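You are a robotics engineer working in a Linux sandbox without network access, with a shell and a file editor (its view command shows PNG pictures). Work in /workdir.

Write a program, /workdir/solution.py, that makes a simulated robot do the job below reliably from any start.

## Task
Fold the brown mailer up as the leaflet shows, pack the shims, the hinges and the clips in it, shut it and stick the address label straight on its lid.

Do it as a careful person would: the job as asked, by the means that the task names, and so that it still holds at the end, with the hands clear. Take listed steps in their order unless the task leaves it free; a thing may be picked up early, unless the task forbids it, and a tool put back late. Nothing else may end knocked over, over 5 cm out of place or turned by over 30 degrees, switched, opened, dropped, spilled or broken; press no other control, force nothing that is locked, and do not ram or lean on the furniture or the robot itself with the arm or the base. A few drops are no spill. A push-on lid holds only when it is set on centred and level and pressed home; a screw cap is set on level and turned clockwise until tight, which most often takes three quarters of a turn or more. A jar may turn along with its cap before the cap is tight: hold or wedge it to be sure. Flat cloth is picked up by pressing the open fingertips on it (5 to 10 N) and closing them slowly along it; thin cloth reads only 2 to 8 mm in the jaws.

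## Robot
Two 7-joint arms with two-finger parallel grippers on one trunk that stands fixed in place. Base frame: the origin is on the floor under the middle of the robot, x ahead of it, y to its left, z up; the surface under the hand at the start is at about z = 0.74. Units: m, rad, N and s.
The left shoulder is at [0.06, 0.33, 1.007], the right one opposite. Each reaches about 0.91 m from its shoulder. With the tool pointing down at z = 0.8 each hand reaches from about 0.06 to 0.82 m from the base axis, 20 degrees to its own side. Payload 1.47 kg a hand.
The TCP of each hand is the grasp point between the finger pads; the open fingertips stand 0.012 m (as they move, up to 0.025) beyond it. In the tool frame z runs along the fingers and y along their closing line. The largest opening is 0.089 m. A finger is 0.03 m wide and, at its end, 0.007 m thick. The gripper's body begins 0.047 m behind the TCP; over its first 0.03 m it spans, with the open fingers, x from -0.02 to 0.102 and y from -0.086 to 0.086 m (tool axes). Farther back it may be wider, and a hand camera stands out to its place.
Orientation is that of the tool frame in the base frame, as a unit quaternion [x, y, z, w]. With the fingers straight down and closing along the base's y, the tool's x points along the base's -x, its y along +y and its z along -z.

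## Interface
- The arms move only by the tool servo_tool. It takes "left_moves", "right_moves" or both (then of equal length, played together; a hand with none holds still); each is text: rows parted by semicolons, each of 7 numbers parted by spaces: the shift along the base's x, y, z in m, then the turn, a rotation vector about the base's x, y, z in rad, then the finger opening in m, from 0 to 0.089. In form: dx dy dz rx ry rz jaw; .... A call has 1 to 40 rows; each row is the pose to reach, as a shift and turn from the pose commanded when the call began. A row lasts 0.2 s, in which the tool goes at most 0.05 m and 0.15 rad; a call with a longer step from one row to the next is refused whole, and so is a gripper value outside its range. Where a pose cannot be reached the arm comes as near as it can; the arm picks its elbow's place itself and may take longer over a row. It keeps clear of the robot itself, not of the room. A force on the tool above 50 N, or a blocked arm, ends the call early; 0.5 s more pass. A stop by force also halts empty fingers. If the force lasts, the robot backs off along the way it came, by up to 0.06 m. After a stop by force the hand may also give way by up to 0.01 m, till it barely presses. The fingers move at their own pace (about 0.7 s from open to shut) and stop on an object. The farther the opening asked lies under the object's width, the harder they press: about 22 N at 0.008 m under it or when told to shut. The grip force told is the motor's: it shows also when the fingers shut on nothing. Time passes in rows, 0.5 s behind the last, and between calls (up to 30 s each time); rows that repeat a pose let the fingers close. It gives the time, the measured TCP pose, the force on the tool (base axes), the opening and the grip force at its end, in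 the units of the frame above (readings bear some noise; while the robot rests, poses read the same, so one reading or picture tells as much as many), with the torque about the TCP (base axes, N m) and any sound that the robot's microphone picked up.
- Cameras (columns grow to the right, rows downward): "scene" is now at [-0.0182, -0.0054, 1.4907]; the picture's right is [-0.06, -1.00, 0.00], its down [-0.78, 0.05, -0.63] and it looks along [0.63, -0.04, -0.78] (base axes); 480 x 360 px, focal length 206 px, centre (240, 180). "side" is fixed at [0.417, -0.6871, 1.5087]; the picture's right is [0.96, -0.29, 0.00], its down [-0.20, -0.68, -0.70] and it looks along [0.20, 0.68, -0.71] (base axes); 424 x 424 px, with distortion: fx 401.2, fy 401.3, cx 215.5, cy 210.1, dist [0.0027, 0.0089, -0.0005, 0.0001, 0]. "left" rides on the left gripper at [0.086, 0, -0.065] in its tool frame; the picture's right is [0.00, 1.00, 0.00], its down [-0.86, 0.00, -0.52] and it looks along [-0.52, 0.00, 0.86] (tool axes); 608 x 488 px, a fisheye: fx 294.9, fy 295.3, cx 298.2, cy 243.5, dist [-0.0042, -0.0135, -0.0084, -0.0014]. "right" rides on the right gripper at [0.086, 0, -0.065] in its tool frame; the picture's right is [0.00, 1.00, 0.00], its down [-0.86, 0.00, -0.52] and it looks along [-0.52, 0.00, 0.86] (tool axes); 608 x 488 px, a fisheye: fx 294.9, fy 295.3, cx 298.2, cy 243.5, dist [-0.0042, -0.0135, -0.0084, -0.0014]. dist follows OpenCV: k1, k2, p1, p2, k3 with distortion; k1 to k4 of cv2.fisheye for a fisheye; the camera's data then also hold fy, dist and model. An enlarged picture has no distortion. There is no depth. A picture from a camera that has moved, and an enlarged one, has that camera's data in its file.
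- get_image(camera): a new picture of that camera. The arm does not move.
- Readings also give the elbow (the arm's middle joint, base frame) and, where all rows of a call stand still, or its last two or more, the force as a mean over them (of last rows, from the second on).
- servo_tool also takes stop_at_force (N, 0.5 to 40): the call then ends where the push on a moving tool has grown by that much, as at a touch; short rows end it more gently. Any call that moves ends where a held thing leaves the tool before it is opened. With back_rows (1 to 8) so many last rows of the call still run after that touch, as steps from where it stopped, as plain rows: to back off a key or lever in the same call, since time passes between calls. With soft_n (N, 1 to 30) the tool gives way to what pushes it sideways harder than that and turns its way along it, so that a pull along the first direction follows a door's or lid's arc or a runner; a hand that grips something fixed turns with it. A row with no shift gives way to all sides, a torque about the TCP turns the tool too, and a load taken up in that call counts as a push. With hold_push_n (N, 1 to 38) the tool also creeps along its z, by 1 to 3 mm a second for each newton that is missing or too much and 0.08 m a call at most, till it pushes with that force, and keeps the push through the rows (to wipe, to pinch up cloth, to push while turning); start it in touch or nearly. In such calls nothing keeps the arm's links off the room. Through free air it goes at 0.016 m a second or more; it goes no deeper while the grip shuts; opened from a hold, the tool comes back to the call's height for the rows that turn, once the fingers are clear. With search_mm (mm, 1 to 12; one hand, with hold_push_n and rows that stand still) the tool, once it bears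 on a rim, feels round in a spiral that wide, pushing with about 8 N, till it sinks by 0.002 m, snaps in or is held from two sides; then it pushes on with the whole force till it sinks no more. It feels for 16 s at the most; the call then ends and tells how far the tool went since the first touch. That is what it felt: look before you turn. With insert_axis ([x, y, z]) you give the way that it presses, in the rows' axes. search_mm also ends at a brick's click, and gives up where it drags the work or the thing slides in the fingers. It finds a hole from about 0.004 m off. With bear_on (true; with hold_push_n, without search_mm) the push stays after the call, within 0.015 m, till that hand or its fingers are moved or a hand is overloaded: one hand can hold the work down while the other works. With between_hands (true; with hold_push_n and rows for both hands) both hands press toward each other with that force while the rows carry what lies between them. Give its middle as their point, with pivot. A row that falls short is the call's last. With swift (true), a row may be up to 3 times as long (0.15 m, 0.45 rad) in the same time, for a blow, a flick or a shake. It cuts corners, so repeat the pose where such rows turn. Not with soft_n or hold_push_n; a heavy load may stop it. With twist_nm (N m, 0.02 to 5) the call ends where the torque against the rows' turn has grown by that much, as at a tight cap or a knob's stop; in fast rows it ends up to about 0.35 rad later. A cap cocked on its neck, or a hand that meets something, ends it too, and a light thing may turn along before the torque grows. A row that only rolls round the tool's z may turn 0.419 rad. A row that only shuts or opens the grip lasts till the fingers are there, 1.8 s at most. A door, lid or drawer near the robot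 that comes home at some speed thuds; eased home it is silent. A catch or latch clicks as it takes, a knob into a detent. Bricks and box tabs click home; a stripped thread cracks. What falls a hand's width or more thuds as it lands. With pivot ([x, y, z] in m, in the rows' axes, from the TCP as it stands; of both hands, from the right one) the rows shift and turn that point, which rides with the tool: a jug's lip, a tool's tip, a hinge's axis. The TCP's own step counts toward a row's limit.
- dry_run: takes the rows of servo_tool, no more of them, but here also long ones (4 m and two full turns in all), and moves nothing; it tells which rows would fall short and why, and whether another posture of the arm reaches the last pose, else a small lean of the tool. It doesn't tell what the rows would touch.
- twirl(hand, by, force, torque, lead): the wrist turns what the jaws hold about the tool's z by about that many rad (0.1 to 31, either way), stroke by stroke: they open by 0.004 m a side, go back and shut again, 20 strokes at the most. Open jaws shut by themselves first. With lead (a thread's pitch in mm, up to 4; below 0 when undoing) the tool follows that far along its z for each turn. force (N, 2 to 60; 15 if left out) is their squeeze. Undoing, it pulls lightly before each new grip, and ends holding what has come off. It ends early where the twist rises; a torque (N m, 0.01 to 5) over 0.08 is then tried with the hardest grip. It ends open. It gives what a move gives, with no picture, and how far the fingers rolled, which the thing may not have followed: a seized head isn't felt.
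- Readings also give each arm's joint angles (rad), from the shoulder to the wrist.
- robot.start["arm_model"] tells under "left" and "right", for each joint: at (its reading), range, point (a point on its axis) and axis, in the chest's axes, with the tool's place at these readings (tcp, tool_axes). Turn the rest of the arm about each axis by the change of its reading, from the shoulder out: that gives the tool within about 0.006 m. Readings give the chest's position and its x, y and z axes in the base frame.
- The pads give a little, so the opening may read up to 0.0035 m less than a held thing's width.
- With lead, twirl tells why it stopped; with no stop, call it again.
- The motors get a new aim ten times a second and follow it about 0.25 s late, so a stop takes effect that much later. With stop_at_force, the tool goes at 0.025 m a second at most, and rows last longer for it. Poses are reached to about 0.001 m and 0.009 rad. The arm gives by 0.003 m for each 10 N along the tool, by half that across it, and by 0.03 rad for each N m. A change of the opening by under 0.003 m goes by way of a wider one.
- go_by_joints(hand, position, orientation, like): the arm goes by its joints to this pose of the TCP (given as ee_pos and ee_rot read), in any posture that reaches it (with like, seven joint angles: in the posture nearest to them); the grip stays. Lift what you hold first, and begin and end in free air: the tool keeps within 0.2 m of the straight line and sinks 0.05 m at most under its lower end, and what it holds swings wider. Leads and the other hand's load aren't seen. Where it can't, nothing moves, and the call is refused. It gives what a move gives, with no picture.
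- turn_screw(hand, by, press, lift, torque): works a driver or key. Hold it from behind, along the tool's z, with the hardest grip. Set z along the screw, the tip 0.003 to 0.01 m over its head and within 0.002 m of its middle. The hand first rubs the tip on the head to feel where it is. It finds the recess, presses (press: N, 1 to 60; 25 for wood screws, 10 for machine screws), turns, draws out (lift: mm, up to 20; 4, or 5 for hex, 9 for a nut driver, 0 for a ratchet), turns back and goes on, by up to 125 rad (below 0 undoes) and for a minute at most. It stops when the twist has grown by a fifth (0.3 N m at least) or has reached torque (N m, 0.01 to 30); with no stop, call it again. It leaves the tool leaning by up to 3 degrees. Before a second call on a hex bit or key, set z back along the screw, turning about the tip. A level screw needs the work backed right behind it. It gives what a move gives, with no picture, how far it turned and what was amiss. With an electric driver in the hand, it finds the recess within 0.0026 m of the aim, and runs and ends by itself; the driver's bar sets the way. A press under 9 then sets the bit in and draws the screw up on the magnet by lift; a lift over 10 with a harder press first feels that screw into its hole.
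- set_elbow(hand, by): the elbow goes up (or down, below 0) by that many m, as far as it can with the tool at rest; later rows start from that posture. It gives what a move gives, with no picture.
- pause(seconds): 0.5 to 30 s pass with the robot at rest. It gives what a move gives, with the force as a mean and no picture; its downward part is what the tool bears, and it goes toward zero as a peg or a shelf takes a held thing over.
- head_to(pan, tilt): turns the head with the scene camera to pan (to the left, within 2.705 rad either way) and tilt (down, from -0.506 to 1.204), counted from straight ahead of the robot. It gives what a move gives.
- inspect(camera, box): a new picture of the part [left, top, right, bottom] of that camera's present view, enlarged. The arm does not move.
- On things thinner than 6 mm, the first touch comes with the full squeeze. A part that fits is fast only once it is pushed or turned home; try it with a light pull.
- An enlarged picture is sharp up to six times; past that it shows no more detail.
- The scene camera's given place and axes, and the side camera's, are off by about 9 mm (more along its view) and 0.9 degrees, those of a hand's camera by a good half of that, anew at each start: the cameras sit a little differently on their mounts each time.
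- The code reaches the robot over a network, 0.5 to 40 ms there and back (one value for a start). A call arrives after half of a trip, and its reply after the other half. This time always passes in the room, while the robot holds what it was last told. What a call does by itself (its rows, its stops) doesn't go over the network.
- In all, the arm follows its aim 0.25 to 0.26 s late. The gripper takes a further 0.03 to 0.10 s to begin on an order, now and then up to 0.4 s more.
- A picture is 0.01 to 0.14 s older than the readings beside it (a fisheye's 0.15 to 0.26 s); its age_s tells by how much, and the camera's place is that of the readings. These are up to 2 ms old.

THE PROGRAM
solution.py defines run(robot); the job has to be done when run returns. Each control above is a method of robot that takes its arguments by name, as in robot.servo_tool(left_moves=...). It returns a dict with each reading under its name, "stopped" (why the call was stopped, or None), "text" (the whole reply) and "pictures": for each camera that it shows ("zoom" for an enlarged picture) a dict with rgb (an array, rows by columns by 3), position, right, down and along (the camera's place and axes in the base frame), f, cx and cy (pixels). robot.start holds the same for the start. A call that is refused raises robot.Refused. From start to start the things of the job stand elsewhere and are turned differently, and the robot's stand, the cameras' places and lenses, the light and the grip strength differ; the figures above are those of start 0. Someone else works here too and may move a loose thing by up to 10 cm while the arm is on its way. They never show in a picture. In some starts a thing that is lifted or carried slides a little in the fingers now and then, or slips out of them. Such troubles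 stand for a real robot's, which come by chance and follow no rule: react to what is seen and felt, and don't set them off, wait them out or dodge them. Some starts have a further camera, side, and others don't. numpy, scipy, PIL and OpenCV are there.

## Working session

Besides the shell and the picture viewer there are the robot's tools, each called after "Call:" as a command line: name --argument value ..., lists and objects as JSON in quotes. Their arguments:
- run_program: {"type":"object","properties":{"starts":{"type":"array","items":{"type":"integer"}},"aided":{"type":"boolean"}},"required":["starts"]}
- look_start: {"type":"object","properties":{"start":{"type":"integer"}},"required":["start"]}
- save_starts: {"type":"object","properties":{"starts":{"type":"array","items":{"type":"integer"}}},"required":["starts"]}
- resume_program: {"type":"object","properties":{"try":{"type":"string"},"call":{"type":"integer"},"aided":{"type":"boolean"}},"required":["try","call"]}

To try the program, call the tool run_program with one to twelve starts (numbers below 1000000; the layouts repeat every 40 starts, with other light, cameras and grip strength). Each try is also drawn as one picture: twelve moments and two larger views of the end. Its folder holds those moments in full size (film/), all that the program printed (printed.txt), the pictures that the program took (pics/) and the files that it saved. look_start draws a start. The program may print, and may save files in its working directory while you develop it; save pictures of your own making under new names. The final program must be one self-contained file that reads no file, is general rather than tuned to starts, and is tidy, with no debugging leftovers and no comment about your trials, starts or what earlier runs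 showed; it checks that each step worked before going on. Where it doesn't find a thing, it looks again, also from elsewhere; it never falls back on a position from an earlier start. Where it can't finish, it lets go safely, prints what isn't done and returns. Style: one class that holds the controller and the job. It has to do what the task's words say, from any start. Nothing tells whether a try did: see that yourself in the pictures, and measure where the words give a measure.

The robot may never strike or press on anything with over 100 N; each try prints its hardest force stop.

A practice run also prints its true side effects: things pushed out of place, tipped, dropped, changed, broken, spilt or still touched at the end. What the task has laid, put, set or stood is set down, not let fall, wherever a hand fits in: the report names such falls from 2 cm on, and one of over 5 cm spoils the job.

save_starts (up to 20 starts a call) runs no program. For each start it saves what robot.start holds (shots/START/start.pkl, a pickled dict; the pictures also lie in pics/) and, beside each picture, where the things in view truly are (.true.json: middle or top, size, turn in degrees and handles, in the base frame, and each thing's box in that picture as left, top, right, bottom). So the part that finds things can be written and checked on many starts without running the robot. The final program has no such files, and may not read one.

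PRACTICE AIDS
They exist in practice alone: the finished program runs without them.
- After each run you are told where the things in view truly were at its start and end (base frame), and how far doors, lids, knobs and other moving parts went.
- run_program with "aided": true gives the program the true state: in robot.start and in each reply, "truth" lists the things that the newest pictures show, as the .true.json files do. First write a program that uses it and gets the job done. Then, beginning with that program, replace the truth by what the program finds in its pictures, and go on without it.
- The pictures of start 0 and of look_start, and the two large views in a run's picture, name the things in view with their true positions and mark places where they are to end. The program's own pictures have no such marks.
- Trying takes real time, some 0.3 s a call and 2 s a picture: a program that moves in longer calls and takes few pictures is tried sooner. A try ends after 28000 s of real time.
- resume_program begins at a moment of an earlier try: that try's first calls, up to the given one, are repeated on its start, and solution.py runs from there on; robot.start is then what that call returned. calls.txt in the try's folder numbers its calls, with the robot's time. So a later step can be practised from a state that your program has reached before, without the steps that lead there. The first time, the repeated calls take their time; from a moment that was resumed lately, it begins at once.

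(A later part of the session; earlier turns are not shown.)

```bash
cd /workdir && cat fold.py
```

```text
    # ------------------------------------------------------------ pressing and lifting card

    def deeper(self, h, u, v, depth):
        """The aim that presses straight down: a loaded arm gives way outward from its shoulder."""
        d = self.axes.T @ (np.append(SHOULDER[h], TABLE) - self.point(h * u, v, 0))
        d = d[:2] / np.linalg.norm(d[:2]) * 0.43 * depth
        return D(u=u + h * d[0], v=v + d[1])

    def press(self, h, **at):
        """Hold the flat card down with the open fingertips."""
        z = 3 + 15 * sind(abs(at.get('lu', 0)))
        self.go({h: [D(z=max(self.tip(h)[2], 45)), D({'lu': 0, 'lv': 0, 'w': 89, **at}, ox=0, oy=0), D(z=z + 20)]})
        self.pressing[h] = at['u'], at['v']
        self.go({h: [D(z=z + 3), D(z=z), D(self.deeper(h, *self.pressing[h], 6), z=z - 6)]}, speed=5)
        self.press_again(h)

    def press_again(self, h):
        self.bear(h, *self.pressing[h], 28)
        self.note('press', h)

    def let_go(self, h, z=60):
        del self.pressing[h]
        at = self.tip(h)
        self.go({h: [D(u=at[0], v=at[1], z=at[2] + 1), D(dz=4), D(dz=10), D(z=z)]}, speed=20)

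    def bear(self, h, u, v, force, lowest=-20):
        """Push straight down at a place until the hand bears that force or has come that low."""
        for _ in range(12):
            at = self.tip(h)
            down = min((force - self.force(h)[2]) / 2.3, at[2] - lowest, 6)
            if down < 1:
                break
            aim = self.deeper(h, u, v, down * (self.force(h)[2] > 3))
            self.go({h: D(du=aim['u'] - at[0], dv=aim['v'] - at[1], dz=-down)}, speed=4)

    def follow(self, h, path, **options):
        """Run a path whose u, v, z count from its first point, which is where the hand aims now."""
        self.go({h: [{**{k: x for k, x in b.items() if k not in 'uvz'}, **{'d' + k: b[k] - a[k] for k in 'uvz' if k in b}}
                     for a, b in zip(path, path[1:])]}, **options)

    def peel(self, h, edge, out, a, w, length, bias):
        """Lift a free edge off the table. One finger bears on the edge and raises it by friction,
        while the hand rolls and turns the other finger in below it."""
        edge, out = np.array(edge, float), np.array(out, float)
        face = -15 * np.sign(out @ [sind(a), cosd(a)])
        across = -np.array([cosd(a), -sind(a)]) * np.sign(-face)
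        half, lift = w / 2 + 3.3, 12
        start = edge - across * half + 4 * out
        roll = -across * np.degrees(np.arcsin((lift - 2.5) / (2 * half + 3)))
        path = [D(u=bias * out[0], v=bias * out[1], z=0)]
        for z in (0, 0, 0, 2, 4, 7, lift):
            back, lean = -out * z * z / 2 / length, roll * max(0, z - 2.5) / (lift - 2.5)
            path.append(D(u=back[0], v=back[1], z=z, lu=lean[0], lv=lean[1]))
        for _ in tries('an edge of the card does not lift', 5):
            self.go({h: [D(u=start[0], v=start[1], z=40, a=a + 4.5, lu=0, lv=0, w=w, ox=face, oy=-np.sign(face) * half), D(z=3)]})
            self.go({h: D(z=0.1)}, speed=1.5)
            for step in (2, *[1.1] * 8):
                self.go({h: D(du=-step * out[0], dv=-step * out[1], z=0.1)}, speed=1.5)
                if self.force(h) @ (*out, -0.55 * (self.force(h)[2] > 0)) > 2.2:
                    break
            self.note('touch', h)
            self.follow(h, path, turn=5, rest=2)
            self.note('lift %.1f' % (self.force(h)[:2] @ out), h)
            if self.force(h)[:2] @ out > 1.2:
                self.go({h: D(da=-5.5)})
                return roll
            self.go({h: D(du=10 * out[0], dv=10 * out[1], dz=5)})

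    # ------------------------------------------------------------ folding

    def crease_first(self, h):
        """With the back wall held flat, swing the front edge up: both long creases take a set."""
        self.go({-h: D(u=0, v=108, z=45, a=0, lu=0, lv=0, w=89, ox=0, oy=0), h: D(u=0, v=-150, z=60, a=-175, lu=0, lv=0, w=36, ox=0, oy=0)})
        self.press(-h, u=0, v=108, a=0)
        floor = list(itertools.product(range(0, 81, 10), (-40, -25, -10), [3]))
        for _ in tries('the front edge does not lift', 5):
            roll = self.peel(h, (0, -127.3), (0, -1), -180, 36, 183, 2.5)
            path = []
            for back in steps(3, 54, 4):
                both = back + np.interp(back, [3, 10, 25, 45, 66], [1, 8, 20, 32, 40])
                path.append(D(v=np.interp(back, [3, 15], [0, 1.5]) - 111 * cosd(back) - 72 * cosd(both),
                              z=111 * sind(back) + 72 * sind(both),
                              lu=np.interp(back, [3, 40], [roll[0], -25]), lv=np.interp(back, [20, 54], [0, 14])))
            self.follow(h, path)
            flat = self.shows(self.look('scene', self.place, 460), 'card', floor)
            self.note('swung %.2f' % flat, h)
            self.go({h: [D(dv=-60, dz=-10), D(v=-155, z=110, lu=0, lv=0)]})
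            if flat < 0.3:
                break
        self.go({h: [D(u=160, v=-130, z=130, a=-150), D(u=230, v=-20, a=-120)]})
        self.let_go(-h, 100)

    def crease_hard(self, h, u, sign, reach):
        """Press a wall that lies folded to 138 degrees further down, so that it will stand upright."""
        at = lambda t: (sign * (55.5 + 65 * cosd(t) + 1.5 * sind(t)) + reach, 1.5 + 65 * sind(t) - 1.5 * cosd(t))
        aim = lambda t, depth: D(self.deeper(h, u, at(t)[0], depth), z=at(t)[1] - depth)
        depth = 15
        self.go({h: [aim(142, 5), aim(148, 11), aim(156, depth)]}, speed=7)
        for _ in range(4):
            self.note('hard', h)
            missing = self.tip(h)[2] - at(155)[1]
            if missing < 1 or self.force(h)[2] > 34.5:
                break
            depth += min(missing, 4)
            self.go({h: aim(156, depth)}, speed=7)
        self.go({h: [aim(150, 4), aim(145, 0), aim(136, 0)]}, speed=10)

    def raise_back(self, h):
        arc = lambda t: D(u=55, v=55.5 + 205 * cosd(t) + 15 * sind(t), z=205 * sind(t) - 15 * cosd(t), lu=-50, ox=0)
        slide = lambda s, lean: D(u=np.interp(lean, [0, 50], [40, 65]), v=62 + s * cosd(137), z=3 + s * sind(137), lu=-lean, ox=-15)
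        self.go({h: [D(u=125, v=250, z=90, a=-90, lu=-50, lv=0, w=0, ox=0, oy=0), D(z=16), D(u=55)]})
        self.note('ramp', h)
        self.go({h: [arc(t) for t in steps(12, 134, 9)] + [slide(170, 45), slide(65, 0)]})
        self.crease_hard(h, 40, 1, 6.5)
        self.go({h: [slide(170, 45)] + [arc(t) for t in steps(134, 100, 9) ] + [arc(t) for t in steps(94, 76, 4.5)] + [D(u=200)]})

    def raise_front(self, h):
        def arc(t):
            if t < 90:
                return D(v=-55.5 - 72 * cosd(t), z=max(72 * sind(t) - 12, 3), lv=np.interp(t, [30, 70], [15, 0]))
            return D(v=-55.5 - 64 * cosd(t), z=64 * sind(t) + 2)
        self.go({h: [D(u=130, v=-140, z=100, a=-150, lu=0), D(u=-65, v=-140, z=60, a=-180, lu=0, lv=15, w=0, ox=-15, oy=0), D(z=24), D(z=15), D(z=11)]
                 + [arc(t) for t in steps(20, 138, 8)]})
        self.crease_hard(h, -65, -1, -6)
        self.go({h: [arc(t) for t in (126, 116, 108, 100, 94, 88, 82, 76)] + [D(v=-110, z=100)]})

    def fold_back_ear(self, h):
        """Sweep the ear round its crease from under the lid's wing, almost flat onto its wall."""
        at = lambda u, v, z, out=0, fore=16, a=-90: D(u=u, v=v, z=z, lu=-out, lv=fore, a=a)
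        self.go({h: [D(at(200, 95, 80, 30, -10, -170), w=0, ox=15, oy=0), at(135, 92, 14, 50, -10, -170), at(135, 54, 14, 50, -10, -170),
                     at(129, 38, 15, 50, -8, -170), at(120, 27, 17, 50, -4, -170), at(111, 21, 19, 48, 5, -165),
                     at(105, 20, 18, 28, 18, -125), at(98, 20, 14), at(56, 22, 10), at(40, 38, 10, 0, 23)]})
        self.note('ear', h)
        self.go({h: [at(46, 26, 10, 0, 18), at(60, 20, 10), at(88, 18, 11), at(114, 18, 12, 5), at(170, 10, 90, 5, 10)]})
        self.note('ear rest')

    def stand_back_wall(self, h):
        """Push the lid's wing forward and ease it back: the wall then rests as upright as it can."""
        self.go({h: [D(u=215, v=60, z=120, a=-90, lu=-66, lv=0, w=0, ox=0, oy=0), D(u=195, v=160), D(u=132), D(v=100, z=130), D(v=58, z=135)]})
        self.note('stood', h)
        self.go({h: D(v=98, z=133)}, speed=8)
        self.go({h: [D(u=200, v=105)]})
        self.note('stood rest')

    def fold_front_ear(self, h):
        at = lambda u, v, z, fore=0: D(u=u, v=v, z=z, lu=-18, lv=fore)
        self.go({h: [D(at(190, -110, 90), a=-180, w=0, ox=0, oy=0), at(135, -108, 12, 15), at(135, -68, 12, 15), at(130, -46, 12, 15),
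                     at(118, -29, 13, 12), at(106, -20, 13), at(90, -19, 11), at(56, -19, 10), at(44, -30, 10, -5)]})
        self.note('ear', h)
        self.go({h: [at(50, -20, 9), at(90, -19, 10), at(116, -19, 12), at(170, -19, 80)]})
        self.note('ear rest')

    def pinch_ears(self, h):
        """Pinch the tips of both ears, and hold the blank down by them."""
        self.go({h: [D(u=205, v=-10, z=100, lu=0, w=44, ox=0, oy=0), D(a=-180, lv=6), D(u=102, v=0), D(z=20), D(u=95.5, w=30), D(w=0)]}, rest=1)
        self.note('pinch %.1f' % self.width(h), h)
        if not 1.5 < self.width(h) < 8:
            raise RuntimeError('the ears are not in the jaws')
        self.bear(h, 95.5, 0, 12, self.tip(h)[2] - 5)
        self.note('bearing', h)

    def draw_walls(self, h):
        """Push the pinched ears down till the long walls are upright, then give a little: a side has to fit between them."""
        self.bear(h, 95.5, 0, 19)
        self.note('upright', h)
        z = self.tip(h)[2]
        self.go({h: D(u=95.5, v=0, z=z + 7)}, speed=4)
        self.bear(h, 95.5, 0, 19, z + 2.5)
        self.note('nearly square', h)

    def side_edge(self, k):
        """Where the hand leads a rising side, from flat (k = 0) to upright with its top turned in (k = 4)."""
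        outer, top = (np.interp(k, range(5), x) for x in ([4, 10, 30, 60, 88], [1, 6, 20, 35, 45]))
        both = outer + top
        r = 78 - np.interp(both, [40, 90, 130], [0, 8, 18])
        way = D(u=98.3 + 72 * cosd(outer) + r * cosd(both),
                z=72 * sind(outer) + r * sind(both) - np.interp(both, [5, 40, 90, 110], [0, 10, 5, 0]))
        if k <= 2:
            return D(way, lv=np.interp(both, [5, 40], [-9.3, 0]))
        t = k / 2 - 1
        w = 52 + 23 * t
        return D(way, v=29 * (1 - t), a=-90 - 90 * t, lu=-18 * t, lv=7 * t, w=w, ox=15 * (1 - t), oy=w / 2 + 3.3 * (1 + t))

    def raise_side(self, h):
        """Swing a side most of the way up, turning the hand so that its jaws will straddle the wall."""
        self.peel(h, (250.5, 0), (1, 0), -90, 52, 150, 1)
        self.follow(h, [self.side_edge(k) for k in steps(0, 2, 0.25)])
        self.note('up', h)
        self.go({h: [self.side_edge(k / 3) for k in (7, 8, 9, 10)]})
        self.note('half', h)

    def tip_over(self, h):
        """Bring the side upright and start its inner wall down between the long walls."""
        self.go({h: [self.side_edge(11 / 3), self.side_edge(4), D(u=54, z=84, w=58, oy=29)]})
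        self.note('over', h)
        for attempt in tries('a side does not fit between the walls', 4):
            if self.go({h: D(u=56, v=0, z=52, w=46, lu=-10, oy=23)}, speed=25, stop_at_force=9):
                break
            self.note('caught', h)
            self.go({h: D(u=54, v=4 * (-1) ** attempt, dz=1), -h: D(dz=1.5)})
        self.note('between', h)

    def roll_in(self, h):
        """Squeeze the inner wall's foot over its slots. Where its tabs stick on the floor, rock the hand to drag it up."""
        at = lambda u, z, w, lean=0: D(u=u, v=0, z=z, w=w, lu=-lean, oy=w / 2)
        self.go({h: [at(62, 36, 40, 7), at(63, 24, 38, 6), at(64, 11, 37, 5)]}, speed=25)
        self.note('low w%.1f' % self.width(h), h)
        for _ in tries('a side does not roll in', 4):
            self.go({h: [at(74, 11, 27, 3), at(82, 12, 17, 1), at(94.5, 13, 0)]}, speed=5, rest=2)
            self.note('squeezed w%.1f' % self.width(h), h)
            if self.width(h) > 13:
                self.go({h: [at(92, 16, 0, 9), at(94.5, 13, 0)]}, turn=3, rest=2)
                self.note('rocked w%.1f' % self.width(h), h)
            if 6.5 < self.width(h) < 13:
                break
            self.go({h: at(64, 11, 37, 5)}, speed=8)

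    def latch(self, h):
        """Bear down on a rolled side with the palm till both tabs click; where they don't, squeeze and rock it, and bear again."""
        self.clicks = 0
        for _ in tries('the tabs do not click home', 4):
            self.go({h: D(w=7.5, oy=0)}, rest=2)
            u = self.tip(h)[0] + 1
            for depth in (7, 12, 16, 19, 22, 25, 28, 31):
                self.go({h: D(self.deeper(h, u + 0.2 * depth, 0, depth), z=9 - depth)}, speed=4, rest=1)
                self.note('palm w%.1f c%d' % (self.width(h), self.clicks), h)
                u += np.clip(0.4 * self.force(h)[0], -2, 2)
                if self.force(h)[2] > (30 if self.clicks >= 2 else 37):
                    break
            at = self.tip(h)
            self.go({h: D(self.deeper(h, at[0], at[1], 4), z=at[2] - 4, w=0)})
            self.note('rolled', h)
            if self.clicks >= 2:
                break
            self.go({h: [D(u=at[0], v=at[1], z=13), D(lu=-5), D(lu=0)]}, turn=3)

    def unhand(self, h, z=100):
        """Open the jaws round a wall and lift them off it."""
        at = self.tip(h)
        self.go({h: [D(u=at[0], v=at[1], z=at[2] + 1), D(w=26), D(z=z, dv=(at[2] - z) * np.tan(np.radians(at[5])))]})
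```

```bash
cd /workdir && cat rest.py
```

```text
    # ------------------------------------------------------------ the lid

    def fold_wing(self, h, gap=8):
        """Plough the wing round with the front finger, then squeeze it almost flat onto the lid."""
        at = lambda u, v, w=52: D(u=u, v=v, w=w, oy=-w / 2)
        arc = lambda t: at(88 + 42 * cosd(t), 64 - 42 * sind(t))
        self.go({h: [D(u=230, v=0, z=150), D(at(200, 84), z=137, a=-90, lu=-72, lv=0, ox=0), at(130, 84)]})
        self.note('behind', h)
        self.go({h: [arc(t) for t in steps(0, 75, 15)] + [at(80, 20), at(51, 22)]}, speed=20)
        self.note('ploughed', h)
        self.go({h: [at(51, 24, 33), at(51, 56 - gap, gap)]}, speed=8, rest=1)
        self.note('squeezed w%.1f' % self.width(h), h)
        self.go({h: [at(51, 24, 36), at(60, 18, 46), at(84, 18), at(104, 20)]}, speed=12)
        self.go({h: at(200, 10)})
        self.note('wing')

    def hold_side(self, h):
        """Pinch the top of a side wall, in front of the folded wing."""
        self.go({h: [D(u=200, v=-60, z=140, a=-180, lu=0, lv=25, w=34, ox=0, oy=0), D(u=95, v=-43, z=103), D(v=-22, z=58)]})
        self.go({h: D(w=0)}, rest=1)
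        self.note('holding w%.1f' % self.width(h), h)

    def crease_tuck(self, h):
        """Pinch the tuck flap and swing the lid back under it: the flap takes a set and the lid stays out of the way."""
        def at(lid, tuck, along=42):
            return D(v=54.5 - 107.5 * sind(lid) - along * sind(lid + tuck), lv=lid + tuck,
                     z=73.7 + 107.5 * cosd(lid) + along * cosd(lid + tuck))
        self.go({h: [D(u=200, z=280, a=-90, lu=0, lv=0, w=60, ox=0, oy=0), D(at(0, 0, 95), u=25), at(0, 0)]})
        self.go({h: D(w=0)}, rest=1)
        self.note('tuck w%.1f' % self.width(h), h)
        self.go({h: [at(-97 * t, 157 * t) for t in np.linspace(0, 1, 17)[1:]]}, speed=20, turn=5)
        self.note('bent', h)
        self.go({h: [at(-97 + 42 * t, 157 - 67 * t) for t in np.linspace(0, 1, 8)[1:]]}, speed=20, turn=5)
        self.note('eased', h)
        self.go({h: [D(w=40), at(-55, 90, 100)]})
        self.note('tuck rest')

    def shut(self, h):
        """Push the lid over with one hand, while the other bends the tuck flap in behind the front wall."""
        def on(lid, tuck, along):
            turn = lid + tuck
            return (55.5 - 107.5 * sind(lid) - along * sind(turn) + 1.5 * cosd(turn),
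                    73.7 + 107.5 * cosd(lid) + along * cosd(turn) + 1.5 * sind(turn))
        def push(lid, lever):
            v, z = on(lid, 0, (lever - 107.5) * (lid > 0))
            return D(v=v, z=z + (lever - 107.5) * (lid <= 0))
        guide = lambda *at: D(zip('vz', on(*at)))
        self.go({h: [D(u=230, v=60, z=160, w=0), D(u=170, v=165, z=112, a=0, lu=-15, lv=0, ox=-15, oy=0), D(u=25)],
                 -h: [D(u=200, v=-100, z=200, w=0), D(u=5, v=-100, z=70, a=-90, lu=-15, lv=55, ox=0, oy=4), D(v=-59, z=27)]})
        self.note('behind', h)
        self.go({h: [push(t, 82) for t in steps(-55, 15, 10)]}, speed=15)
        self.note('15', h)
        self.go({h: [push(t, 90) for t in (22, 29, 36, 42, 47, 51)]}, speed=8)
        self.note('creased', h)
        self.go({h: push(42, 90)}, speed=8)
        self.note('back', h)
        self.go({-h: [D(v=-115, z=60), D(v=-135, z=150), guide(43, 55, 48)]})
        self.go({h: [push(t, 90) for t in (42, 43, 44, 45)],
                 -h: [guide(43, 75, 48), guide(44, 90, 46), guide(45, 105, 45), guide(46, 118, 44)]}, speed=8)
        self.note('bent', -h)
        self.go({h: [push(t, 90) for t in (54, 62, 68)],
                 -h: [guide(54, 117, 41), guide(62, 113, 33), guide(68, 107, 26)]}, speed=8)
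        self.note('tuck in', -h)
        self.go({-h: [D(dv=-20, dz=4), D(u=60, v=-130, z=150)]})
        self.note('off', h)
        self.go({h: [push(78, 89), push(86, 88)]}, speed=10)
        self.note('down', h)
        self.go({h: push(96, 88)}, speed=3)
        self.note('pressed', h)
        self.go({h: [push(86, 88), D(z=190)]}, speed=20)
        self.note('shut')

    # ------------------------------------------------------------ the packets

    def over(self, place):
        """Count waypoints from a packet's place; returns the least lean with which the left hand reaches it."""
        self.frame((*place[:2], wrap(place[2], -135, 180)))
        inward = (SHOULDER[L] - place[:2]) @ self.axes[:2, :2]
        gap = lambda lean: np.linalg.norm(inward - 280 * sind(lean) * (1, -1))
        return min(itertools.product(range(-30, 31, 5), (-7, 0, 7)), key=lambda lean: max(gap(lean) - 700, 0) + 0.1 * np.hypot(*lean))

    def holds(self, name):
        return abs(self.width(L) - SIZE[name][1]) < 6

    def pick(self, name):
        """Take a packet by its long sides, after a last look from just above it. Returns the height of the grip."""
        width = SIZE[name][1]
        for _ in tries('I cannot pick up the ' + name, 8):
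            place = self.at[name]
            lu, lv = self.over(place)
            z = max(7, 2 + 15 * sind(abs(lu)) + 30 * sind(abs(lv)))
            high = 50 if np.hypot(*self.tip(L)[:2]) < 110 else 115
            self.rise(L, high)
            self.go({L: [D(u=0, v=0, z=high, a=-90, lu=lu, lv=lv, w=width + 20, ox=0, oy=0), D(z=50)]})
            if not self.spot(name, 'left', 0.45):
                self.find(name)
            elif apart(place, self.at[name]) < 10:
                self.frame(self.place + (*(self.at[name] - place)[:2], wrap(self.at[name][2] - place[2], -90, 180)))
                if self.go({L: [D(u=0, v=0, z=35, a=-90, lu=lu, lv=lv), D(z=z)]}, stop_at_force=8):
                    self.go({L: D(w=width - 14)}, rest=1)
                    self.note('picked %s w%.1f' % (name, self.width(L)), L)
                    if self.holds(name):
                        self.load = name
                        if self.go({L: D(z=45)}):
                            return z
                self.go({L: [D(w=width + 20), D(z=50)]})

    def set_down(self, name, z, play):
        """Lower the held packet and let go of it."""
        if self.load:
            self.go({L: [D(z=z + 14), D(z=z + 6), D(z=z)]}, speed=15, rest=1)
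        self.note('set', L)
        self.load = None
        self.go({L: [D(w=SIZE[name][1] + play), {}, D(z=120)]})

    def lay_aside(self, name, busy):
        z = self.pick(name)
        place = self.parking(name, busy, [self.place[2]] if z > 7 else (-90, -45, 0, 45))
        self.frame(place)
        self.go({L: D(u=0, v=0, a=-90)})
        self.set_down(name, z, 16)

    def pack(self):
        """Stack the packets along the box. The hand's links meet the walls just before the first one meets the floor."""
        for level, name in enumerate(PACKETS):
            inside = list(itertools.product(range(-80, 81, 4), range(-44, 45, 4), [19 + 16 * level]))
            for _ in tries('the %s do not get into the box' % name, 6):
                z = self.pick(name) + max(4 + 16 * level, 15)
                self.frame(self.at['mailer'])
                self.go({L: [D(u=230, v=-35, a=-90), D(z=105), D(u=25), D(u=0, v=2, z=100), D(z=z + 16)]})
                self.note('in box w%.1f' % self.width(L), L)
                self.set_down(name, z, 5)
                self.go({L: [D(v=-35), D(u=0, a=-90, lu=0, lv=0)]})
                share = self.shows(self.look('left'), name, inside)
                self.note('packed %.2f' % share, L)
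                self.go({L: D(u=230)})
                if share > 0.025:
                    break
                self.find(name)
        self.done('pack')

    # ------------------------------------------------------------ the label

    def label_side(self):
        """From how many degrees right of the label's front the hand comes. The wrist has to keep off its own shoulder,
        and off the table's right end, where a wall may stand."""
        right = self.table.any(0).argmax() * CELL + GRID[0, 0, 1]
        def cost(side):
            wrist = np.array([32 + 265 * sind(side), -25 - 265 * cosd(side)])
            taking, laying = placed(wrist, self.at['label']), placed(wrist + (20, 0), self.at['mailer'])
            far, near = np.linalg.norm([taking, laying] - SHOULDER[R], axis=1)
            return max(270 - far, 0, far - 620) + max(240 - near, 0) + 2 * max(right + 70 - taking[1], 0) + 0.2 * abs(side - 60)
        return min(range(0, 91, 5), key=cost)

    def take_label(self):
        """Pinch the overhanging corner and roll it up: the label peels from that end. Returns the grip, as a
        function of the shift along the fingers, their lean and the height."""
        for _ in tries('I cannot get hold of the label', 5):
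            place = self.at['label']
            self.frame((*place[:2], wrap(place[2], -180, 180)))
            self.go({R: [D(u=0, v=0, z=170, a=0, lu=0, lv=0, w=89, ox=0, oy=0), D(z=130)]})
            if not self.spot('label', 'right', 0.5):
                self.find('label')
            elif apart(place, self.at['label']) < 10:
                break
        self.frame((*self.at['label'][:2], wrap(self.at['label'][2], -180, 180)))
        side = self.label_side()
        def grip(back, z, lean=75, shift=0):
            return D(u=32 + shift + (back - 2) * sind(side), v=-20 - 12 * sind(side) ** 2 - back * cosd(side), z=z,
                     a=90 - side, lu=-lean * sind(side), lv=lean * cosd(side))
        self.go({R: [D(grip(45, 150), w=30), grip(45, 90)]})
        self.go({R: grip(0, 77.7)}, speed=15)
        self.go({R: D(w=0)}, rest=2)
        self.note('pinch side %d w%.1f' % (side, self.width(R)), R)
        (p, rot), hinge = self.cmd[R], self.point(15, 0, 75.5)
        rolls = [turned(*-t * self.axes[:, 1]) for t in steps(3, 21, 3)]
        self.play({R: [(hinge + roll @ (p - hinge), roll @ rot, 0) for roll in rolls]})
        self.note('rolled', R)
        self.go({R: D(dz=8)}, speed=2)
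        self.note('lifted', R)
        self.go({R: grip(0, 140)}, speed=15)
        self.note('up', R)
        return grip

    def stick_label(self):
        """Lay the label a little right of the lid's middle, tack it with the left hand, then press it on all over."""
        grip = self.take_label()
        self.track('box')
        self.go({R: grip(0, 140, shift=20)})
        self.note('over', R)
        self.go({R: [grip(0, 100, shift=20), grip(0, 92, 70, 20), grip(0, 87, 65, 20)]}, speed=15, turn=3)
        self.note('laid', R)
        self.go({L: [D(u=100, v=10, z=170, a=0, lu=-25, lv=0, w=0, ox=0, oy=0), D(u=10, v=3, z=100)]})
        self.go({L: D(z=70)}, speed=4)
        self.note('tack', L)
        self.go({R: D(w=8)}, rest=2)
        self.go({R: grip(30, 97, 60, 20)}, speed=4)
        self.note('out', R)
        self.go({L: D(z=100), R: grip(35, 130, 45, 20)})
        self.go({R: [D(z=190, lu=0, lv=0), D(u=280, v=0, z=220)]})
        self.go({L: D(a=-90, lu=0)})
        for v in (0, 23, -23):
            for u in (-10, 5, 20, 35, 50):
                z = 71.5 + 0.07 * v
                self.go({L: [D(u=-u, v=v, z=z + 8), D(z=z + 3), D(z=z - 5), {}, D(z=z + 8)]}, speed=15)
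        self.go({L: D(u=-20, v=0, z=140, w=89)})
        self.at['label'] = goal = np.array([*placed((20, 0), self.place), self.place[2]])
        seen = self.spot('label', 'left')
        self.note('label %s %s' % (seen, np.round(self.at['label'] - goal, 1)))
        self.go({L: D(u=250, z=220)})
        if not seen or apart(self.at['label'], goal) > 20:
            raise RuntimeError('the label is not straight on the lid')
        self.done('label')

    # ------------------------------------------------------------ the job

    def hold_down(self, h):
        """Hold the blank by the end of this hand's own side."""
        if h in self.pressing:
            self.let_go(h, 100)
            self.track('strips', L, R)
        self.go({h: D(u=230, v=0, z=100, a=90 * h, lu=0, lv=0)})
        self.press(h, u=210, v=0, a=90 * h, lu=-15, w=70)

    def fold_firmly(self, h, stroke):
        """Fold a flap, and again if the blank gave way instead."""
        for _ in tries('the blank gives way and does not fold', 4):
            stroke(h)
            moved = self.track('strips', h)
            self.note('moved %.1f' % moved)
            if moved > 12:
                self.hold_down(-h)
            if moved < 6:
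                break

    def fold_walls(self):
        """Raise the front and back walls and turn their ears in."""
        self.frame(self.at['mailer'])
        self.crease_first(L)
        self.hold_down(R)
        self.track('strips', L)
        self.go({L: D(u=150, v=60, z=140, a=-120, lu=-30, lv=0, ox=0, oy=0)})
        self.raise_back(L)
        self.track('strips', L)
        self.fold_firmly(L, self.fold_back_ear)
        self.fold_firmly(L, self.raise_front)
        self.fold_firmly(L, self.fold_front_ear)
        self.let_go(R, 100)
        self.track('strips', L, R)
        self.hold_down(L)
        self.go({R: D(v=0, z=110, a=-90)})
        self.fold_firmly(R, self.fold_back_ear)
        self.stand_back_wall(R)
        self.go({R: D(u=210, v=0, z=110, lu=-30)})
        self.fold_firmly(R, self.fold_front_ear)
        self.let_go(L, 100)

    def fold_sides(self):
        """Roll each side over its ears until its tabs lock."""
        self.track('strips', L, R)
        self.pinch_ears(L)
        self.go({R: D(u=270, v=0, z=80, a=-120)})
        self.track('strips', R)
        self.raise_side(R)
        self.draw_walls(L)
        self.tip_over(R)
        self.roll_in(R)
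        self.bear(L, 95.5, 0, 21)
        self.note('square', L)
        self.latch(R)
        self.unhand(L)
        self.go({L: [D(u=200), D(u=270, a=-120, lv=0)]})
        self.track('strips', L)
        self.raise_side(L)
        self.tip_over(L)
        self.roll_in(L)
        self.latch(L)

    def fold_lid(self):
        self.unhand(R)
        self.fold_wing(R)
        self.unhand(L)
        self.track('tray', L, R)
        self.hold_side(R)
        self.fold_wing(L)
        self.crease_tuck(L)
        self.go({L: D(u=200, v=0, z=250, lv=0)})
        self.unhand(R, 120)
        self.go({R: D(u=300, v=-30, z=200, a=-90, lv=0), L: D(u=270)})
        self.track('tray', L, R)
        self.done('fold')

    def close(self):
        """Shut the lid, and look from the side that it stays down."""
        h = L if self.at['mailer'][1] > 30 else R
        above = list(itertools.product([-85 * h], range(-30, 21, 5), (95, 105)))
        self.go({L: D(u=300, z=200)})
        for _ in tries('the lid does not stay shut'):
            self.track('tray', L, R)
            self.shut(h)
            self.go({h: D(u=170, v=0, z=190, a=90, lu=-15, w=89, ox=0), -h: D(u=270, z=200, lu=0, lv=0, oy=0)})
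            share = self.shows(self.look(NAME[h]), 'card', above)
            self.note('ajar %.2f' % share)
            self.go({h: D(u=270, z=200, a=0, lu=0)})
            if share < 0.25:
                break
        self.track('box', L, R)
        self.done('shut')

    def done(self, step):
        self.todo.remove(step)
        self.note('DONE ' + step)

    def work(self):
        self.settle_in()
        self.arrange()
        self.fold_walls()
        self.fold_sides()
        self.fold_lid()
        self.pack()
        self.close()
        self.stick_label()

    def withdraw(self):
        """Set down what is carried, let go, and lift the hands clear."""
        self.pressing.clear()
        self.cmd = {h: self.pose(h) for h in NAME}
        for h in NAME:
            with contextlib.suppress(RuntimeError, self.robot.Refused):
                if h == L and self.load:
                    self.go({h: D(z=7)}, stop_at_force=6)
                    self.load = None
                self.go({h: D(dz=1, w=min(self.width(h) + 12, 89))}, rest=1)
                self.rise(h, 220)

    def run(self):
        try:
            self.work()
            print('The mailer is folded, packed, shut and labelled.')
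        except (RuntimeError, ValueError, self.robot.Refused) as trouble:
            print('Giving up: %s. Not done: %s.' % (trouble, ', '.join(self.todo)))
            self.withdraw()
```

```bash
cd /workdir && cat see.py move.py
```

```text
    # ------------------------------------------------------------ pictures

    def project(self, picture, points):
        """The pixels at which a picture shows these points of the base frame."""
        mount = self.mount[picture['camera']]
        axes = np.array([picture['right'], picture['down'], picture['along']])
        q = ((points - 1000 * np.array(picture['position'])) @ axes.T - mount[:3]) @ turned(*mount[3:])
        if picture.get('model') == 'fisheye':
            r = np.hypot(q[..., :1], q[..., 1:2]) + 1e-9
            t = np.arctan2(r, q[..., 2:])
            flat = q[..., :2] / r * t * np.polyval([*picture['dist'][::-1], 1], np.minimum(t, 1.2) ** 2)
        else:
            flat = q[..., :2] / np.maximum(q[..., 2:], 1)
        return flat * [picture['f'], picture.get('fy', picture['f'])] + [picture['cx'], picture['cy']]

    def from_above(self, picture, image, z, outside=np.nan):
        """An image laid onto the table's map, at height z."""
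        return sampled(image, self.project(picture, np.dstack([GRID, np.full(GRID.shape[:2], TABLE + z)])), outside)

    def develop(self, picture, camera):
        """Add each pixel's hue and whiteness. A camera's first picture of table and card gives its colour cast."""
        picture = D(picture, camera=camera)
        light = np.log(np.float32(picture['rgb']) + 4)
        if camera not in self.grey:
            seen = self.from_above(picture, light, 0)[(abs(GRID - (620, -50)) < (200, 480)).all(-1)]
            seen = seen[seen.min(1) > np.log(50)]
            warm = seen[:, 0] - seen[:, 2]
            grey = np.median(seen[warm < np.quantile(warm, 0.4)], 0)
            self.grey[camera] = grey + np.median(seen[warm > np.quantile(warm, 0.88), 0]) - grey[0]
        light -= self.grey[camera]
        picture['hue'] = light[..., ::2] - light[..., 1:2]
        picture['white'] = np.clip((np.exp(light.min(-1)) - 0.65) / 0.3, 0, 1)
        picture['lit'] = picture['rgb'].max(-1) > 22
        return picture

    def tint(self, picture, thing):
        """How much each pixel has the thing's colour, from 0 to 1."""
        if thing == 'label':
            return np.float32(picture['white'])
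        r, b = HUE.get(thing, HUE['card'])
        like = (picture['hue'] @ (r, b) - 1.3 * abs(picture['hue'] @ (b, -r))) / (r * r + b * b)
        return np.float32(np.clip(like, 0, 1) * picture['lit'])

    def likeness(self, picture, thing):
        """The thing's tint, with the print and the glare on it filled in."""
        like = self.tint(picture, thing)
        if thing in PACKETS:
            like = np.maximum(like, 0.7 * picture['white'])
        if thing in (*PACKETS, 'label'):
            rims = cv2.findContours(np.uint8(like > 0.5), cv2.RETR_EXTERNAL, cv2.CHAIN_APPROX_SIMPLE)[0]
            inside = cv2.erode(cv2.drawContours(np.zeros(like.shape, np.uint8), rims, -1, 1, -1), np.ones((3, 3)))
            like = np.maximum(like, 0.7 * inside)
        return np.float32(like)

    def search(self, picture, thing, near=None):
        """The place at which the thing's outline best covers its colour, anywhere or within reach of a place."""
        like = self.from_above(picture, self.likeness(picture, thing), SIZE[thing][3] - 3 * (thing in PACKETS), 0.4) - 0.4
        n = int(np.linalg.norm(outline(thing), axis=1).max() / CELL) + 7
        like = np.pad(like, n)
        middle, reach = ((650, 0), (420, 850)) if near is None else (near[:2], 150)
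        allowed = (abs(GRID - middle) < reach).all(-1)
        best = -np.inf, None
        for yaw in range(-180, 180 if thing == 'blank' else 0, 5):
            shape = drawn([placed(outline(thing), np.array([0, 0, yaw]))], (2 * n + 1,) * 2, -n * CELL)
            score = cv2.matchTemplate(like, np.float32(2.0 * shape - grown(shape, 20)), cv2.TM_CCORR) * allowed
            if score.max() > best[0]:
                best = score.max(), np.array([*GRID[np.unravel_index(score.argmax(), score.shape)], yaw])
        return best[1]

    def rim(self, picture, thing, pose):
        """Points along the thing's silhouette, in its own frame, and the way that it runs at each."""
        flat, (low, high) = outline(thing), SIZE[thing][2:]
        if thing in OUTLINE:
            eye = pose[1].T @ (1000 * np.array(picture['position']) - pose[0])
            sides = [(a, b, low if (b - a) @ (eye[1] - a[1], a[0] - eye[0]) < 0 else high) for a, b in zip(flat, np.roll(flat, -1, 0))]
            sides = [(np.append(a, z), np.append(b, z)) for a, b, z in sides]
        else:
            corners = np.array([(*p, z) for p in flat for z in (low, high)])
            seen = (corners @ pose[1].T + pose[0] - 1000 * np.array(picture['position']))
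            seen = seen @ np.array([picture['right'], picture['down'], picture['along']]).T
            hull = corners[cv2.convexHull(np.float32(seen[:, :2] / seen[:, 2:]), clockwise=True, returnPoints=False)[:, 0]]
            sides = zip(hull, np.roll(hull, -1, 0))
        points = [(a + (b - a) * s / length, (b - a) / length) for a, b in sides for length in [np.linalg.norm(b - a)]
                  if length > 9 for s in steps(4, length - 4, 4)]
        return np.array([p for p in points if thing not in PART or PART[thing](*p[0][:2])]).transpose(1, 0, 2)

    def edges(self, picture, thing, pose, reach):
        """For points on the silhouette, the nearest edge within so many pixels: points, pixels, normals, share found."""
        points, ways = self.rim(picture, thing, pose)
        pixels, ahead = (self.project(picture, p @ pose[1].T + pose[0]) for p in (points, points + ways))
        normals = (ahead - pixels)[:, ::-1] * (-1, 1)
        normals /= np.linalg.norm(normals, axis=1, keepdims=True)
        shifts = np.arange(-reach - 3, reach + 3.1, 0.5)
        if thing not in picture:
            picture[thing] = self.likeness(picture, thing)
        line = sampled(picture[thing], pixels[:, None] + shifts[:, None] * normals[:, None])
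        windows = np.lib.stride_tricks.sliding_window_view(line, 13, 1)
        inner, outer = windows[..., :3].mean(-1), windows[..., -3:].mean(-1)
        step = np.nan_to_num(windows[..., :6].mean(-1) - windows[..., 7:].mean(-1), nan=-1)
        best = np.arange(len(points)), (step - 0.1 * abs(shifts[6:-6]) / reach).argmax(1)
        inner, outer, step = inner[best], outer[best], step[best]
        good = (step > 0.3) & (inner > 0.55) & (outer < 0.35)
        shift = shifts[6:-6][best[1]] + 6.5 * ((windows[best].mean(1) - outer) / np.maximum(inner - outer, 0.1) - 0.5) - 0.3
        return points[good], (pixels + shift[:, None] * normals)[good], normals[good], good.mean()

    def misses(self, picture, edges, pose):
        points, pixels, normals, _ = edges
        return ((self.project(picture, points @ pose[1].T + pose[0]) - pixels) * normals).sum(1)

    def fit(self, picture, thing, guess):
        """Move the guess until the silhouette lies on the picture's edges; also tells the share of it that does."""
        for pixels in (16, 8, 4, 2):
            edges = self.edges(picture, thing, standing(guess), pixels)
            guess = least_squares(lambda x: np.append(self.misses(picture, edges, standing(x)), 0.05 * (x - guess)),
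                                  guess, loss='cauchy', f_scale=pixels / 3, x_scale='jac').x
        return guess, edges[3]

    def calibrate(self, pictures, near):
        """Find how the cameras truly sit on their mounts, from pictures of the flat blank."""
        places = [self.fit(p, 'blank', self.search(p, 'blank', near))[0] for p in pictures]
        x = np.concatenate([places[0], *self.mount.values()])
        doubt = np.concatenate([[100] * 3] + [np.repeat([6, 0.6] if c == 'scene' else [3.5, 0.35], 3) for c in self.mount])
        for reach in (6, 3, 1.5):
            edges = [self.edges(p, 'blank', standing(at), reach) for p, at in zip(pictures, places)]
            def misses(x):
                self.mount.update(zip(self.mount, x[3:].reshape(-1, 6)))
                return np.concatenate([self.misses(p, e, standing(x)) for p, e in zip(pictures, edges)])
            for loss in ('linear', 'cauchy')[reach < 6:]:
                x = least_squares(lambda x: np.append(misses(x), np.repeat(x[3:] / doubt[3:], 4)), x, loss=loss, f_scale=reach / 2, x_scale=doubt).x
            error = np.median(abs(misses(x)))
            places = [x[:3]] * len(pictures)
        return x[:3], error

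    def look(self, camera, place=None, span=700):
        """A new picture; from the scene camera also one enlarged to so many mm round a place."""
        if place is None:
            self.last = self.robot.pause(seconds=0.5)
            return self.develop(self.robot.get_image(camera=camera)['pictures'][camera], camera)
        middle = np.array([place[0], place[1], TABLE + 30])
        pixel, beside = self.project(self.view, np.array([middle, middle + np.multiply(self.view['right'], span / 2)]))
        half, size = (beside - pixel)[0] * np.array([1, 0.75]), self.view['rgb'].shape[1::-1]
        pixel = np.clip(pixel, half, size - half)
        box = np.round([*pixel - half, *pixel + half]).astype(int).tolist()
        return self.develop(self.robot.inspect(camera=camera, box=box)['pictures']['zoom'], camera)

    def spot(self, thing, camera='scene', least=0.7):
        """Look for a thing round its last place, and note where it is if it is seen."""
        near = self.at[thing]
        if camera == 'scene':
            picture = self.look(camera, placed((0, 85), near), 720) if thing == 'blank' else self.look(camera, near, 460)
        else:
            picture = self.look(camera)
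        place, share = self.fit(picture, thing, self.search(picture, thing, near))
        self.seen(thing, place, share)
        if share > least:
            self.at[thing] = place
        return share > least

    def find(self, thing, hands=(L, R)):
        """Search the whole table for a thing; where it doesn't show, move the arms and search again."""
        for x in (300, 420, 200):
            self.aside(hands, x)
            if x != 300 or self.last['clock'] != self.view['clock']:
                self.overview()
            self.at[thing] = self.search(self.view, thing)
            if self.spot(thing, least=0.6 if thing == 'blank' else 0.75):
                return
        raise RuntimeError('I cannot see the ' + thing)

    def overview(self):
        self.view = D(self.look('scene'), clock=self.last['clock'])

    def track(self, thing, *free):
        """Take the free hands out of the view and set the frame anew on the mailer, which the work shifts a little.
        Returns how far it has moved."""
        before = self.at['mailer']
        for out in tries('I cannot see the mailer'):
            for h in free:
                self.rise(h, 100 + 60 * out)
            if free:
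                self.go({h: D(u=max(self.tip(h)[0], 270 + 40 * out)) for h in free})
            self.picture = self.look('scene', before, (640 if thing == 'strips' else 460) + 120 * out)
            place, share = self.fit(self.picture, thing, before)
            if share < 0.7:
                guess = self.search(self.picture, thing, before)
                guess[2] = wrap(guess[2], before[2] - 90, 180)
                place, share = max((place, share), self.fit(self.picture, thing, guess), key=lambda fit: fit[1])
            self.seen(thing, place, share)
            if share > (0.35 if thing == 'strips' else 0.5):
                self.at['mailer'] = place
                self.frame(place)
                return apart(before, place)

    def shows(self, picture, thing, points):
        """The share of these points (u, v, z) at which the picture has the thing's colour."""
        pixels = self.project(picture, np.array([self.point(*p) for p in points]))
        return np.mean(sampled(self.tint(picture, thing), pixels[None], 0) > 0.5)

    def settle_in(self):
        """Map the table, and calibrate all cameras on the blank."""
        self.last = self.robot.head_to(pan=0, tilt=0.9)
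        self.aside()
        self.overview()
        self.find('blank')
        pictures = [self.look('scene', placed((0, 85), self.at['blank']))]
        x, y = placed((0, 85), self.at['blank'])
        self.frame((min(x, 620), np.clip(y, -120, 120), -90))
        for a, u in ((50, 130), (-60, 170), (-160, 130)):
            self.go({h: D(u=u, v=0, z=240, a=a, lu=0, lv=0, w=89, ox=0, oy=0) for h in NAME})
            pictures += [self.look(camera) for camera in NAME.values()]
        self.at['blank'], error = self.calibrate(pictures, self.at['blank'])
        if error > 0.5:
            raise RuntimeError('the cameras disagree about the blank')
        hue = self.from_above(self.view, cv2.blur(self.view['hue'], (3, 3)), 0)
        self.table = drawn([largest((abs(hue) < 0.06).all(-1))])
        self.leaflet = drawn([largest(self.table & (self.from_above(self.view, self.view['white'], 0) > 0.3))])

    # ------------------------------------------------------------ making room

    def fixtures(self):
        """The map's cells under the leaflet and the label's feeder."""
        return self.leaflet | drawn([placed(oblong(120, 118) + (0, 48), self.at['label'])])

    def covers(self, packets):
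        return drawn([placed(outline(name), self.at[name]) for name in packets])

    def workplace(self):
        """Where to fold: square to the robot, as central as the table and what stands on it allow."""
        blocked, inside = grown(self.fixtures(), 10), clearance(self.table == 0)
        borne = [(-250, -15), (250, -15), (-95, -57), (95, -57), (154, -80), (-440, 120)]
        spots = [np.array([x, y, np.degrees(np.arctan2(y, x)) - 90]) for x in range(440, 570, 10) for y in range(-160, 230, 10)]
        for place in sorted(spots, key=lambda p: np.hypot(2 * (p[0] - 490), p[1])):
            if not (drawn([placed(ZONE, place)]) & blocked).any() and lookup(inside, placed(borne, place)).min() > 25:
                return place
        raise RuntimeError('there is no room to fold the mailer')

    def route(self, start, goal):
        """A way to slide the blank (shift, turn about its middle, shift), as a list of places, and its first grip:
        the notch that the left hand takes, and how many of the places that grip serves."""
        room, inside = clearance(self.fixtures()), clearance(self.table == 0)
        hand_room = np.minimum(room, clearance(self.leaflet) - 30)
        packets = [clearance(self.covers([name])) for name in PACKETS]
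        rim = np.concatenate([np.linspace(a, b, int(np.linalg.norm(b - a) / 15) + 1, False) for a, b in zip(BLANK, np.roll(BLANK, -1, 0))])
        notches = NOTCH * np.array([(-1, 1), (-1, -1), (1, 1), (1, -1)])
        first, last = placed((0, 85), start), placed((0, 85), goal)
        turn, best = wrap(goal[2] - start[2]), (np.inf, None)
        vias = [first] + [last + d for d in itertools.product(range(-80, 121, 40), range(-120, 121, 30))]
        for via, turn in itertools.product(vias, {turn, turn - 360 * np.sign(turn) * (abs(turn) > 120)}):
            keys = np.array([(*first, 0), (*via, 0), (*via, turn), (*last, turn)]) + (0, 0, start[2])
            path = np.concatenate([np.linspace(a, b, int(np.linalg.norm((b - a) / (12, 12, 3))) + 1, False)
                                   for a, b in zip(keys, keys[1:])] + [keys[3:]])
            rots = Rot.from_euler('z', path[:, 2:], degrees=True).as_matrix()[:, :2, :2].transpose(0, 2, 1)
            path[:, :2] -= (0, 85) @ rots
            edge = rim @ rots + path[:, None, :2]
            gap = lookup(room, edge).min(1)
            fine = True
            tips = {h: -h * notches @ rots + path[:, None, :2] for h in NAME}
            for h, tip in tips.items():
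                fine &= (lookup(hand_room, tip) > 55) & (lookup(inside, tip) > 10) & (np.linalg.norm(tip - SHOULDER[h], axis=-1) < REACH)
            fine &= tips[L][..., 1] - tips[R][..., 1] > 110
            grips, done = [], 0
            while done < len(path) - 1 and len(grips) < 5:
                serves = np.cumprod(fine[done:], 0).sum(0)
                grips.append((notches[serves.argmax()], serves.max()))
                done += max(serves.max() - 1, 0)
            cost = (len(path) + 15 * len(grips) + 0.1 * np.sum(np.maximum(20 - gap, 0) ** 2)
                    + 12 * sum(lookup(cells, edge).min() < 14 for cells in packets))
            if done == len(path) - 1 and gap.min() >= min(gap[0], 8) and cost < best[0]:
                best = cost, (path, *grips[0])
        if best[1] is None:
            raise RuntimeError('there is no way to slide the blank into place')
        return best[1]

    def slide(self, path, notch):
        """Set a closed hand into two opposite notches of the blank, and carry it along the path between them."""
        self.frame(path[0])
        half = (path[-1][2] - path[0][2]) / 2
        turn = wrap(path[0][2] + 90)
        def at(h, z, off=0):
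            u, v = (notch + off * np.sign(notch)) * (-1, -h)
            a = wrap(-h * (turn + half), -110, 180) + h * (turn + half)
            return D(u=u, v=v, z=z, a=a, lu=0, lv=0, w=0, ox=0, oy=0)
        self.go({h: [at(h, 125, 6), at(h, 45, 6)] for h in NAME})
        if not self.spot('blank', least=0.3) or apart(self.at['blank'], path[0]) > 4:
            return
        self.go({h: at(h, 6, 6) for h in NAME})
        self.go({h: [at(h, 0.2, 6), at(h, 0.2)] for h in NAME}, speed=2.5)
        self.note('notch', L)
        height = {h: 0.2 for h in NAME}
        with contextlib.suppress(RuntimeError):
            for stretch in np.array_split(path[1:], (len(path) + 3) // 5):
                rows = {h: [] for h in NAME}
                for place in stretch:
                    self.frame(place)
                    for h in NAME:
                        rows[h].append((*self.tool(h, [at(h, height[h])[k] for k in KEYS]), 0))
                self.play(rows, stop_at_force=12)
                self.note('slide %s' % [(round(height[h], 1), round(self.tip(h)[2], 1), self.force(h).round().astype(int).tolist()) for h in NAME])
                if any(np.linalg.norm(self.force(h)[:2]) > 10 + self.force(h)[2] for h in NAME):
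                    break
                for h in NAME:
                    height[h] += 0.6 if self.force(h)[2] > 5 else -0.4 * (self.tip(h)[2] > 1.2)
            self.go({h: D(at(h, 1.5, 3), a=self.tip(h)[3]) for h in NAME}, stop_at_force=12)
        self.go({h: D(z=60) for h in NAME})

    def parking(self, name, busy, yaws):
        """The nearest free place for a packet outside the busy cells."""
        taken = grown(self.table == 0, 25) | grown(busy, 22) | grown(self.fixtures(), 70) | grown(self.covers(set(PACKETS) - {name}), 32)
        reach = np.linalg.norm(GRID - SHOULDER[L], axis=-1)
        options = []
        for yaw in yaws:
            shape = drawn([placed(outline(name), np.array([0, 0, yaw]))], (41, 41), -20 * CELL)
            free = GRID[(cv2.dilate(taken, shape) == 0) & (reach > 300) & (reach < REACH - 25) & (GRID[..., 1] > 100)]
            options += [np.array([*free[i], yaw]) for i in np.argsort(np.linalg.norm(free - self.at[name][:2], axis=1))[:1]]
        if not options:
            raise RuntimeError('there is no room to lay the %s aside' % name)
        return min(options, key=lambda place: np.linalg.norm(place[:2] - self.at[name][:2]))

    def arrange(self):
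        """Lay aside the packets that are in the way, then slide the blank to the workplace."""
        self.find('label')
        goal, slid = self.workplace(), False
        for _ in range(14):
            for thing in ('blank', *PACKETS):
                self.find(thing)
            there = slid and np.linalg.norm((self.at['blank'] - goal)[:2]) < 8 and abs(wrap(self.at['blank'][2] - goal[2])) < 2
            path, notch, count = ([goal], None, 0) if there else self.route(self.at['blank'], goal)
            busy = drawn([placed(ZONE, goal)] + [placed(shape, p) for p in path for shape in (BLANK, oblong(*2 * NOTCH + 50))])
            near = grown(busy, 8)
            astray = [name for name in PACKETS if (self.covers([name]) & near).any()
                      or np.linalg.norm(self.at[name][:2] - SHOULDER[L]) > REACH]
            if astray:
                name = max(astray, key=lambda name: self.at[name][1])
                self.lay_aside(name, busy)
            elif there:
                self.at['mailer'] = self.at['blank']
                return
            else:
                self.slide(path[:count], notch)
                slid = True
        raise RuntimeError('the blank does not come into place')
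```

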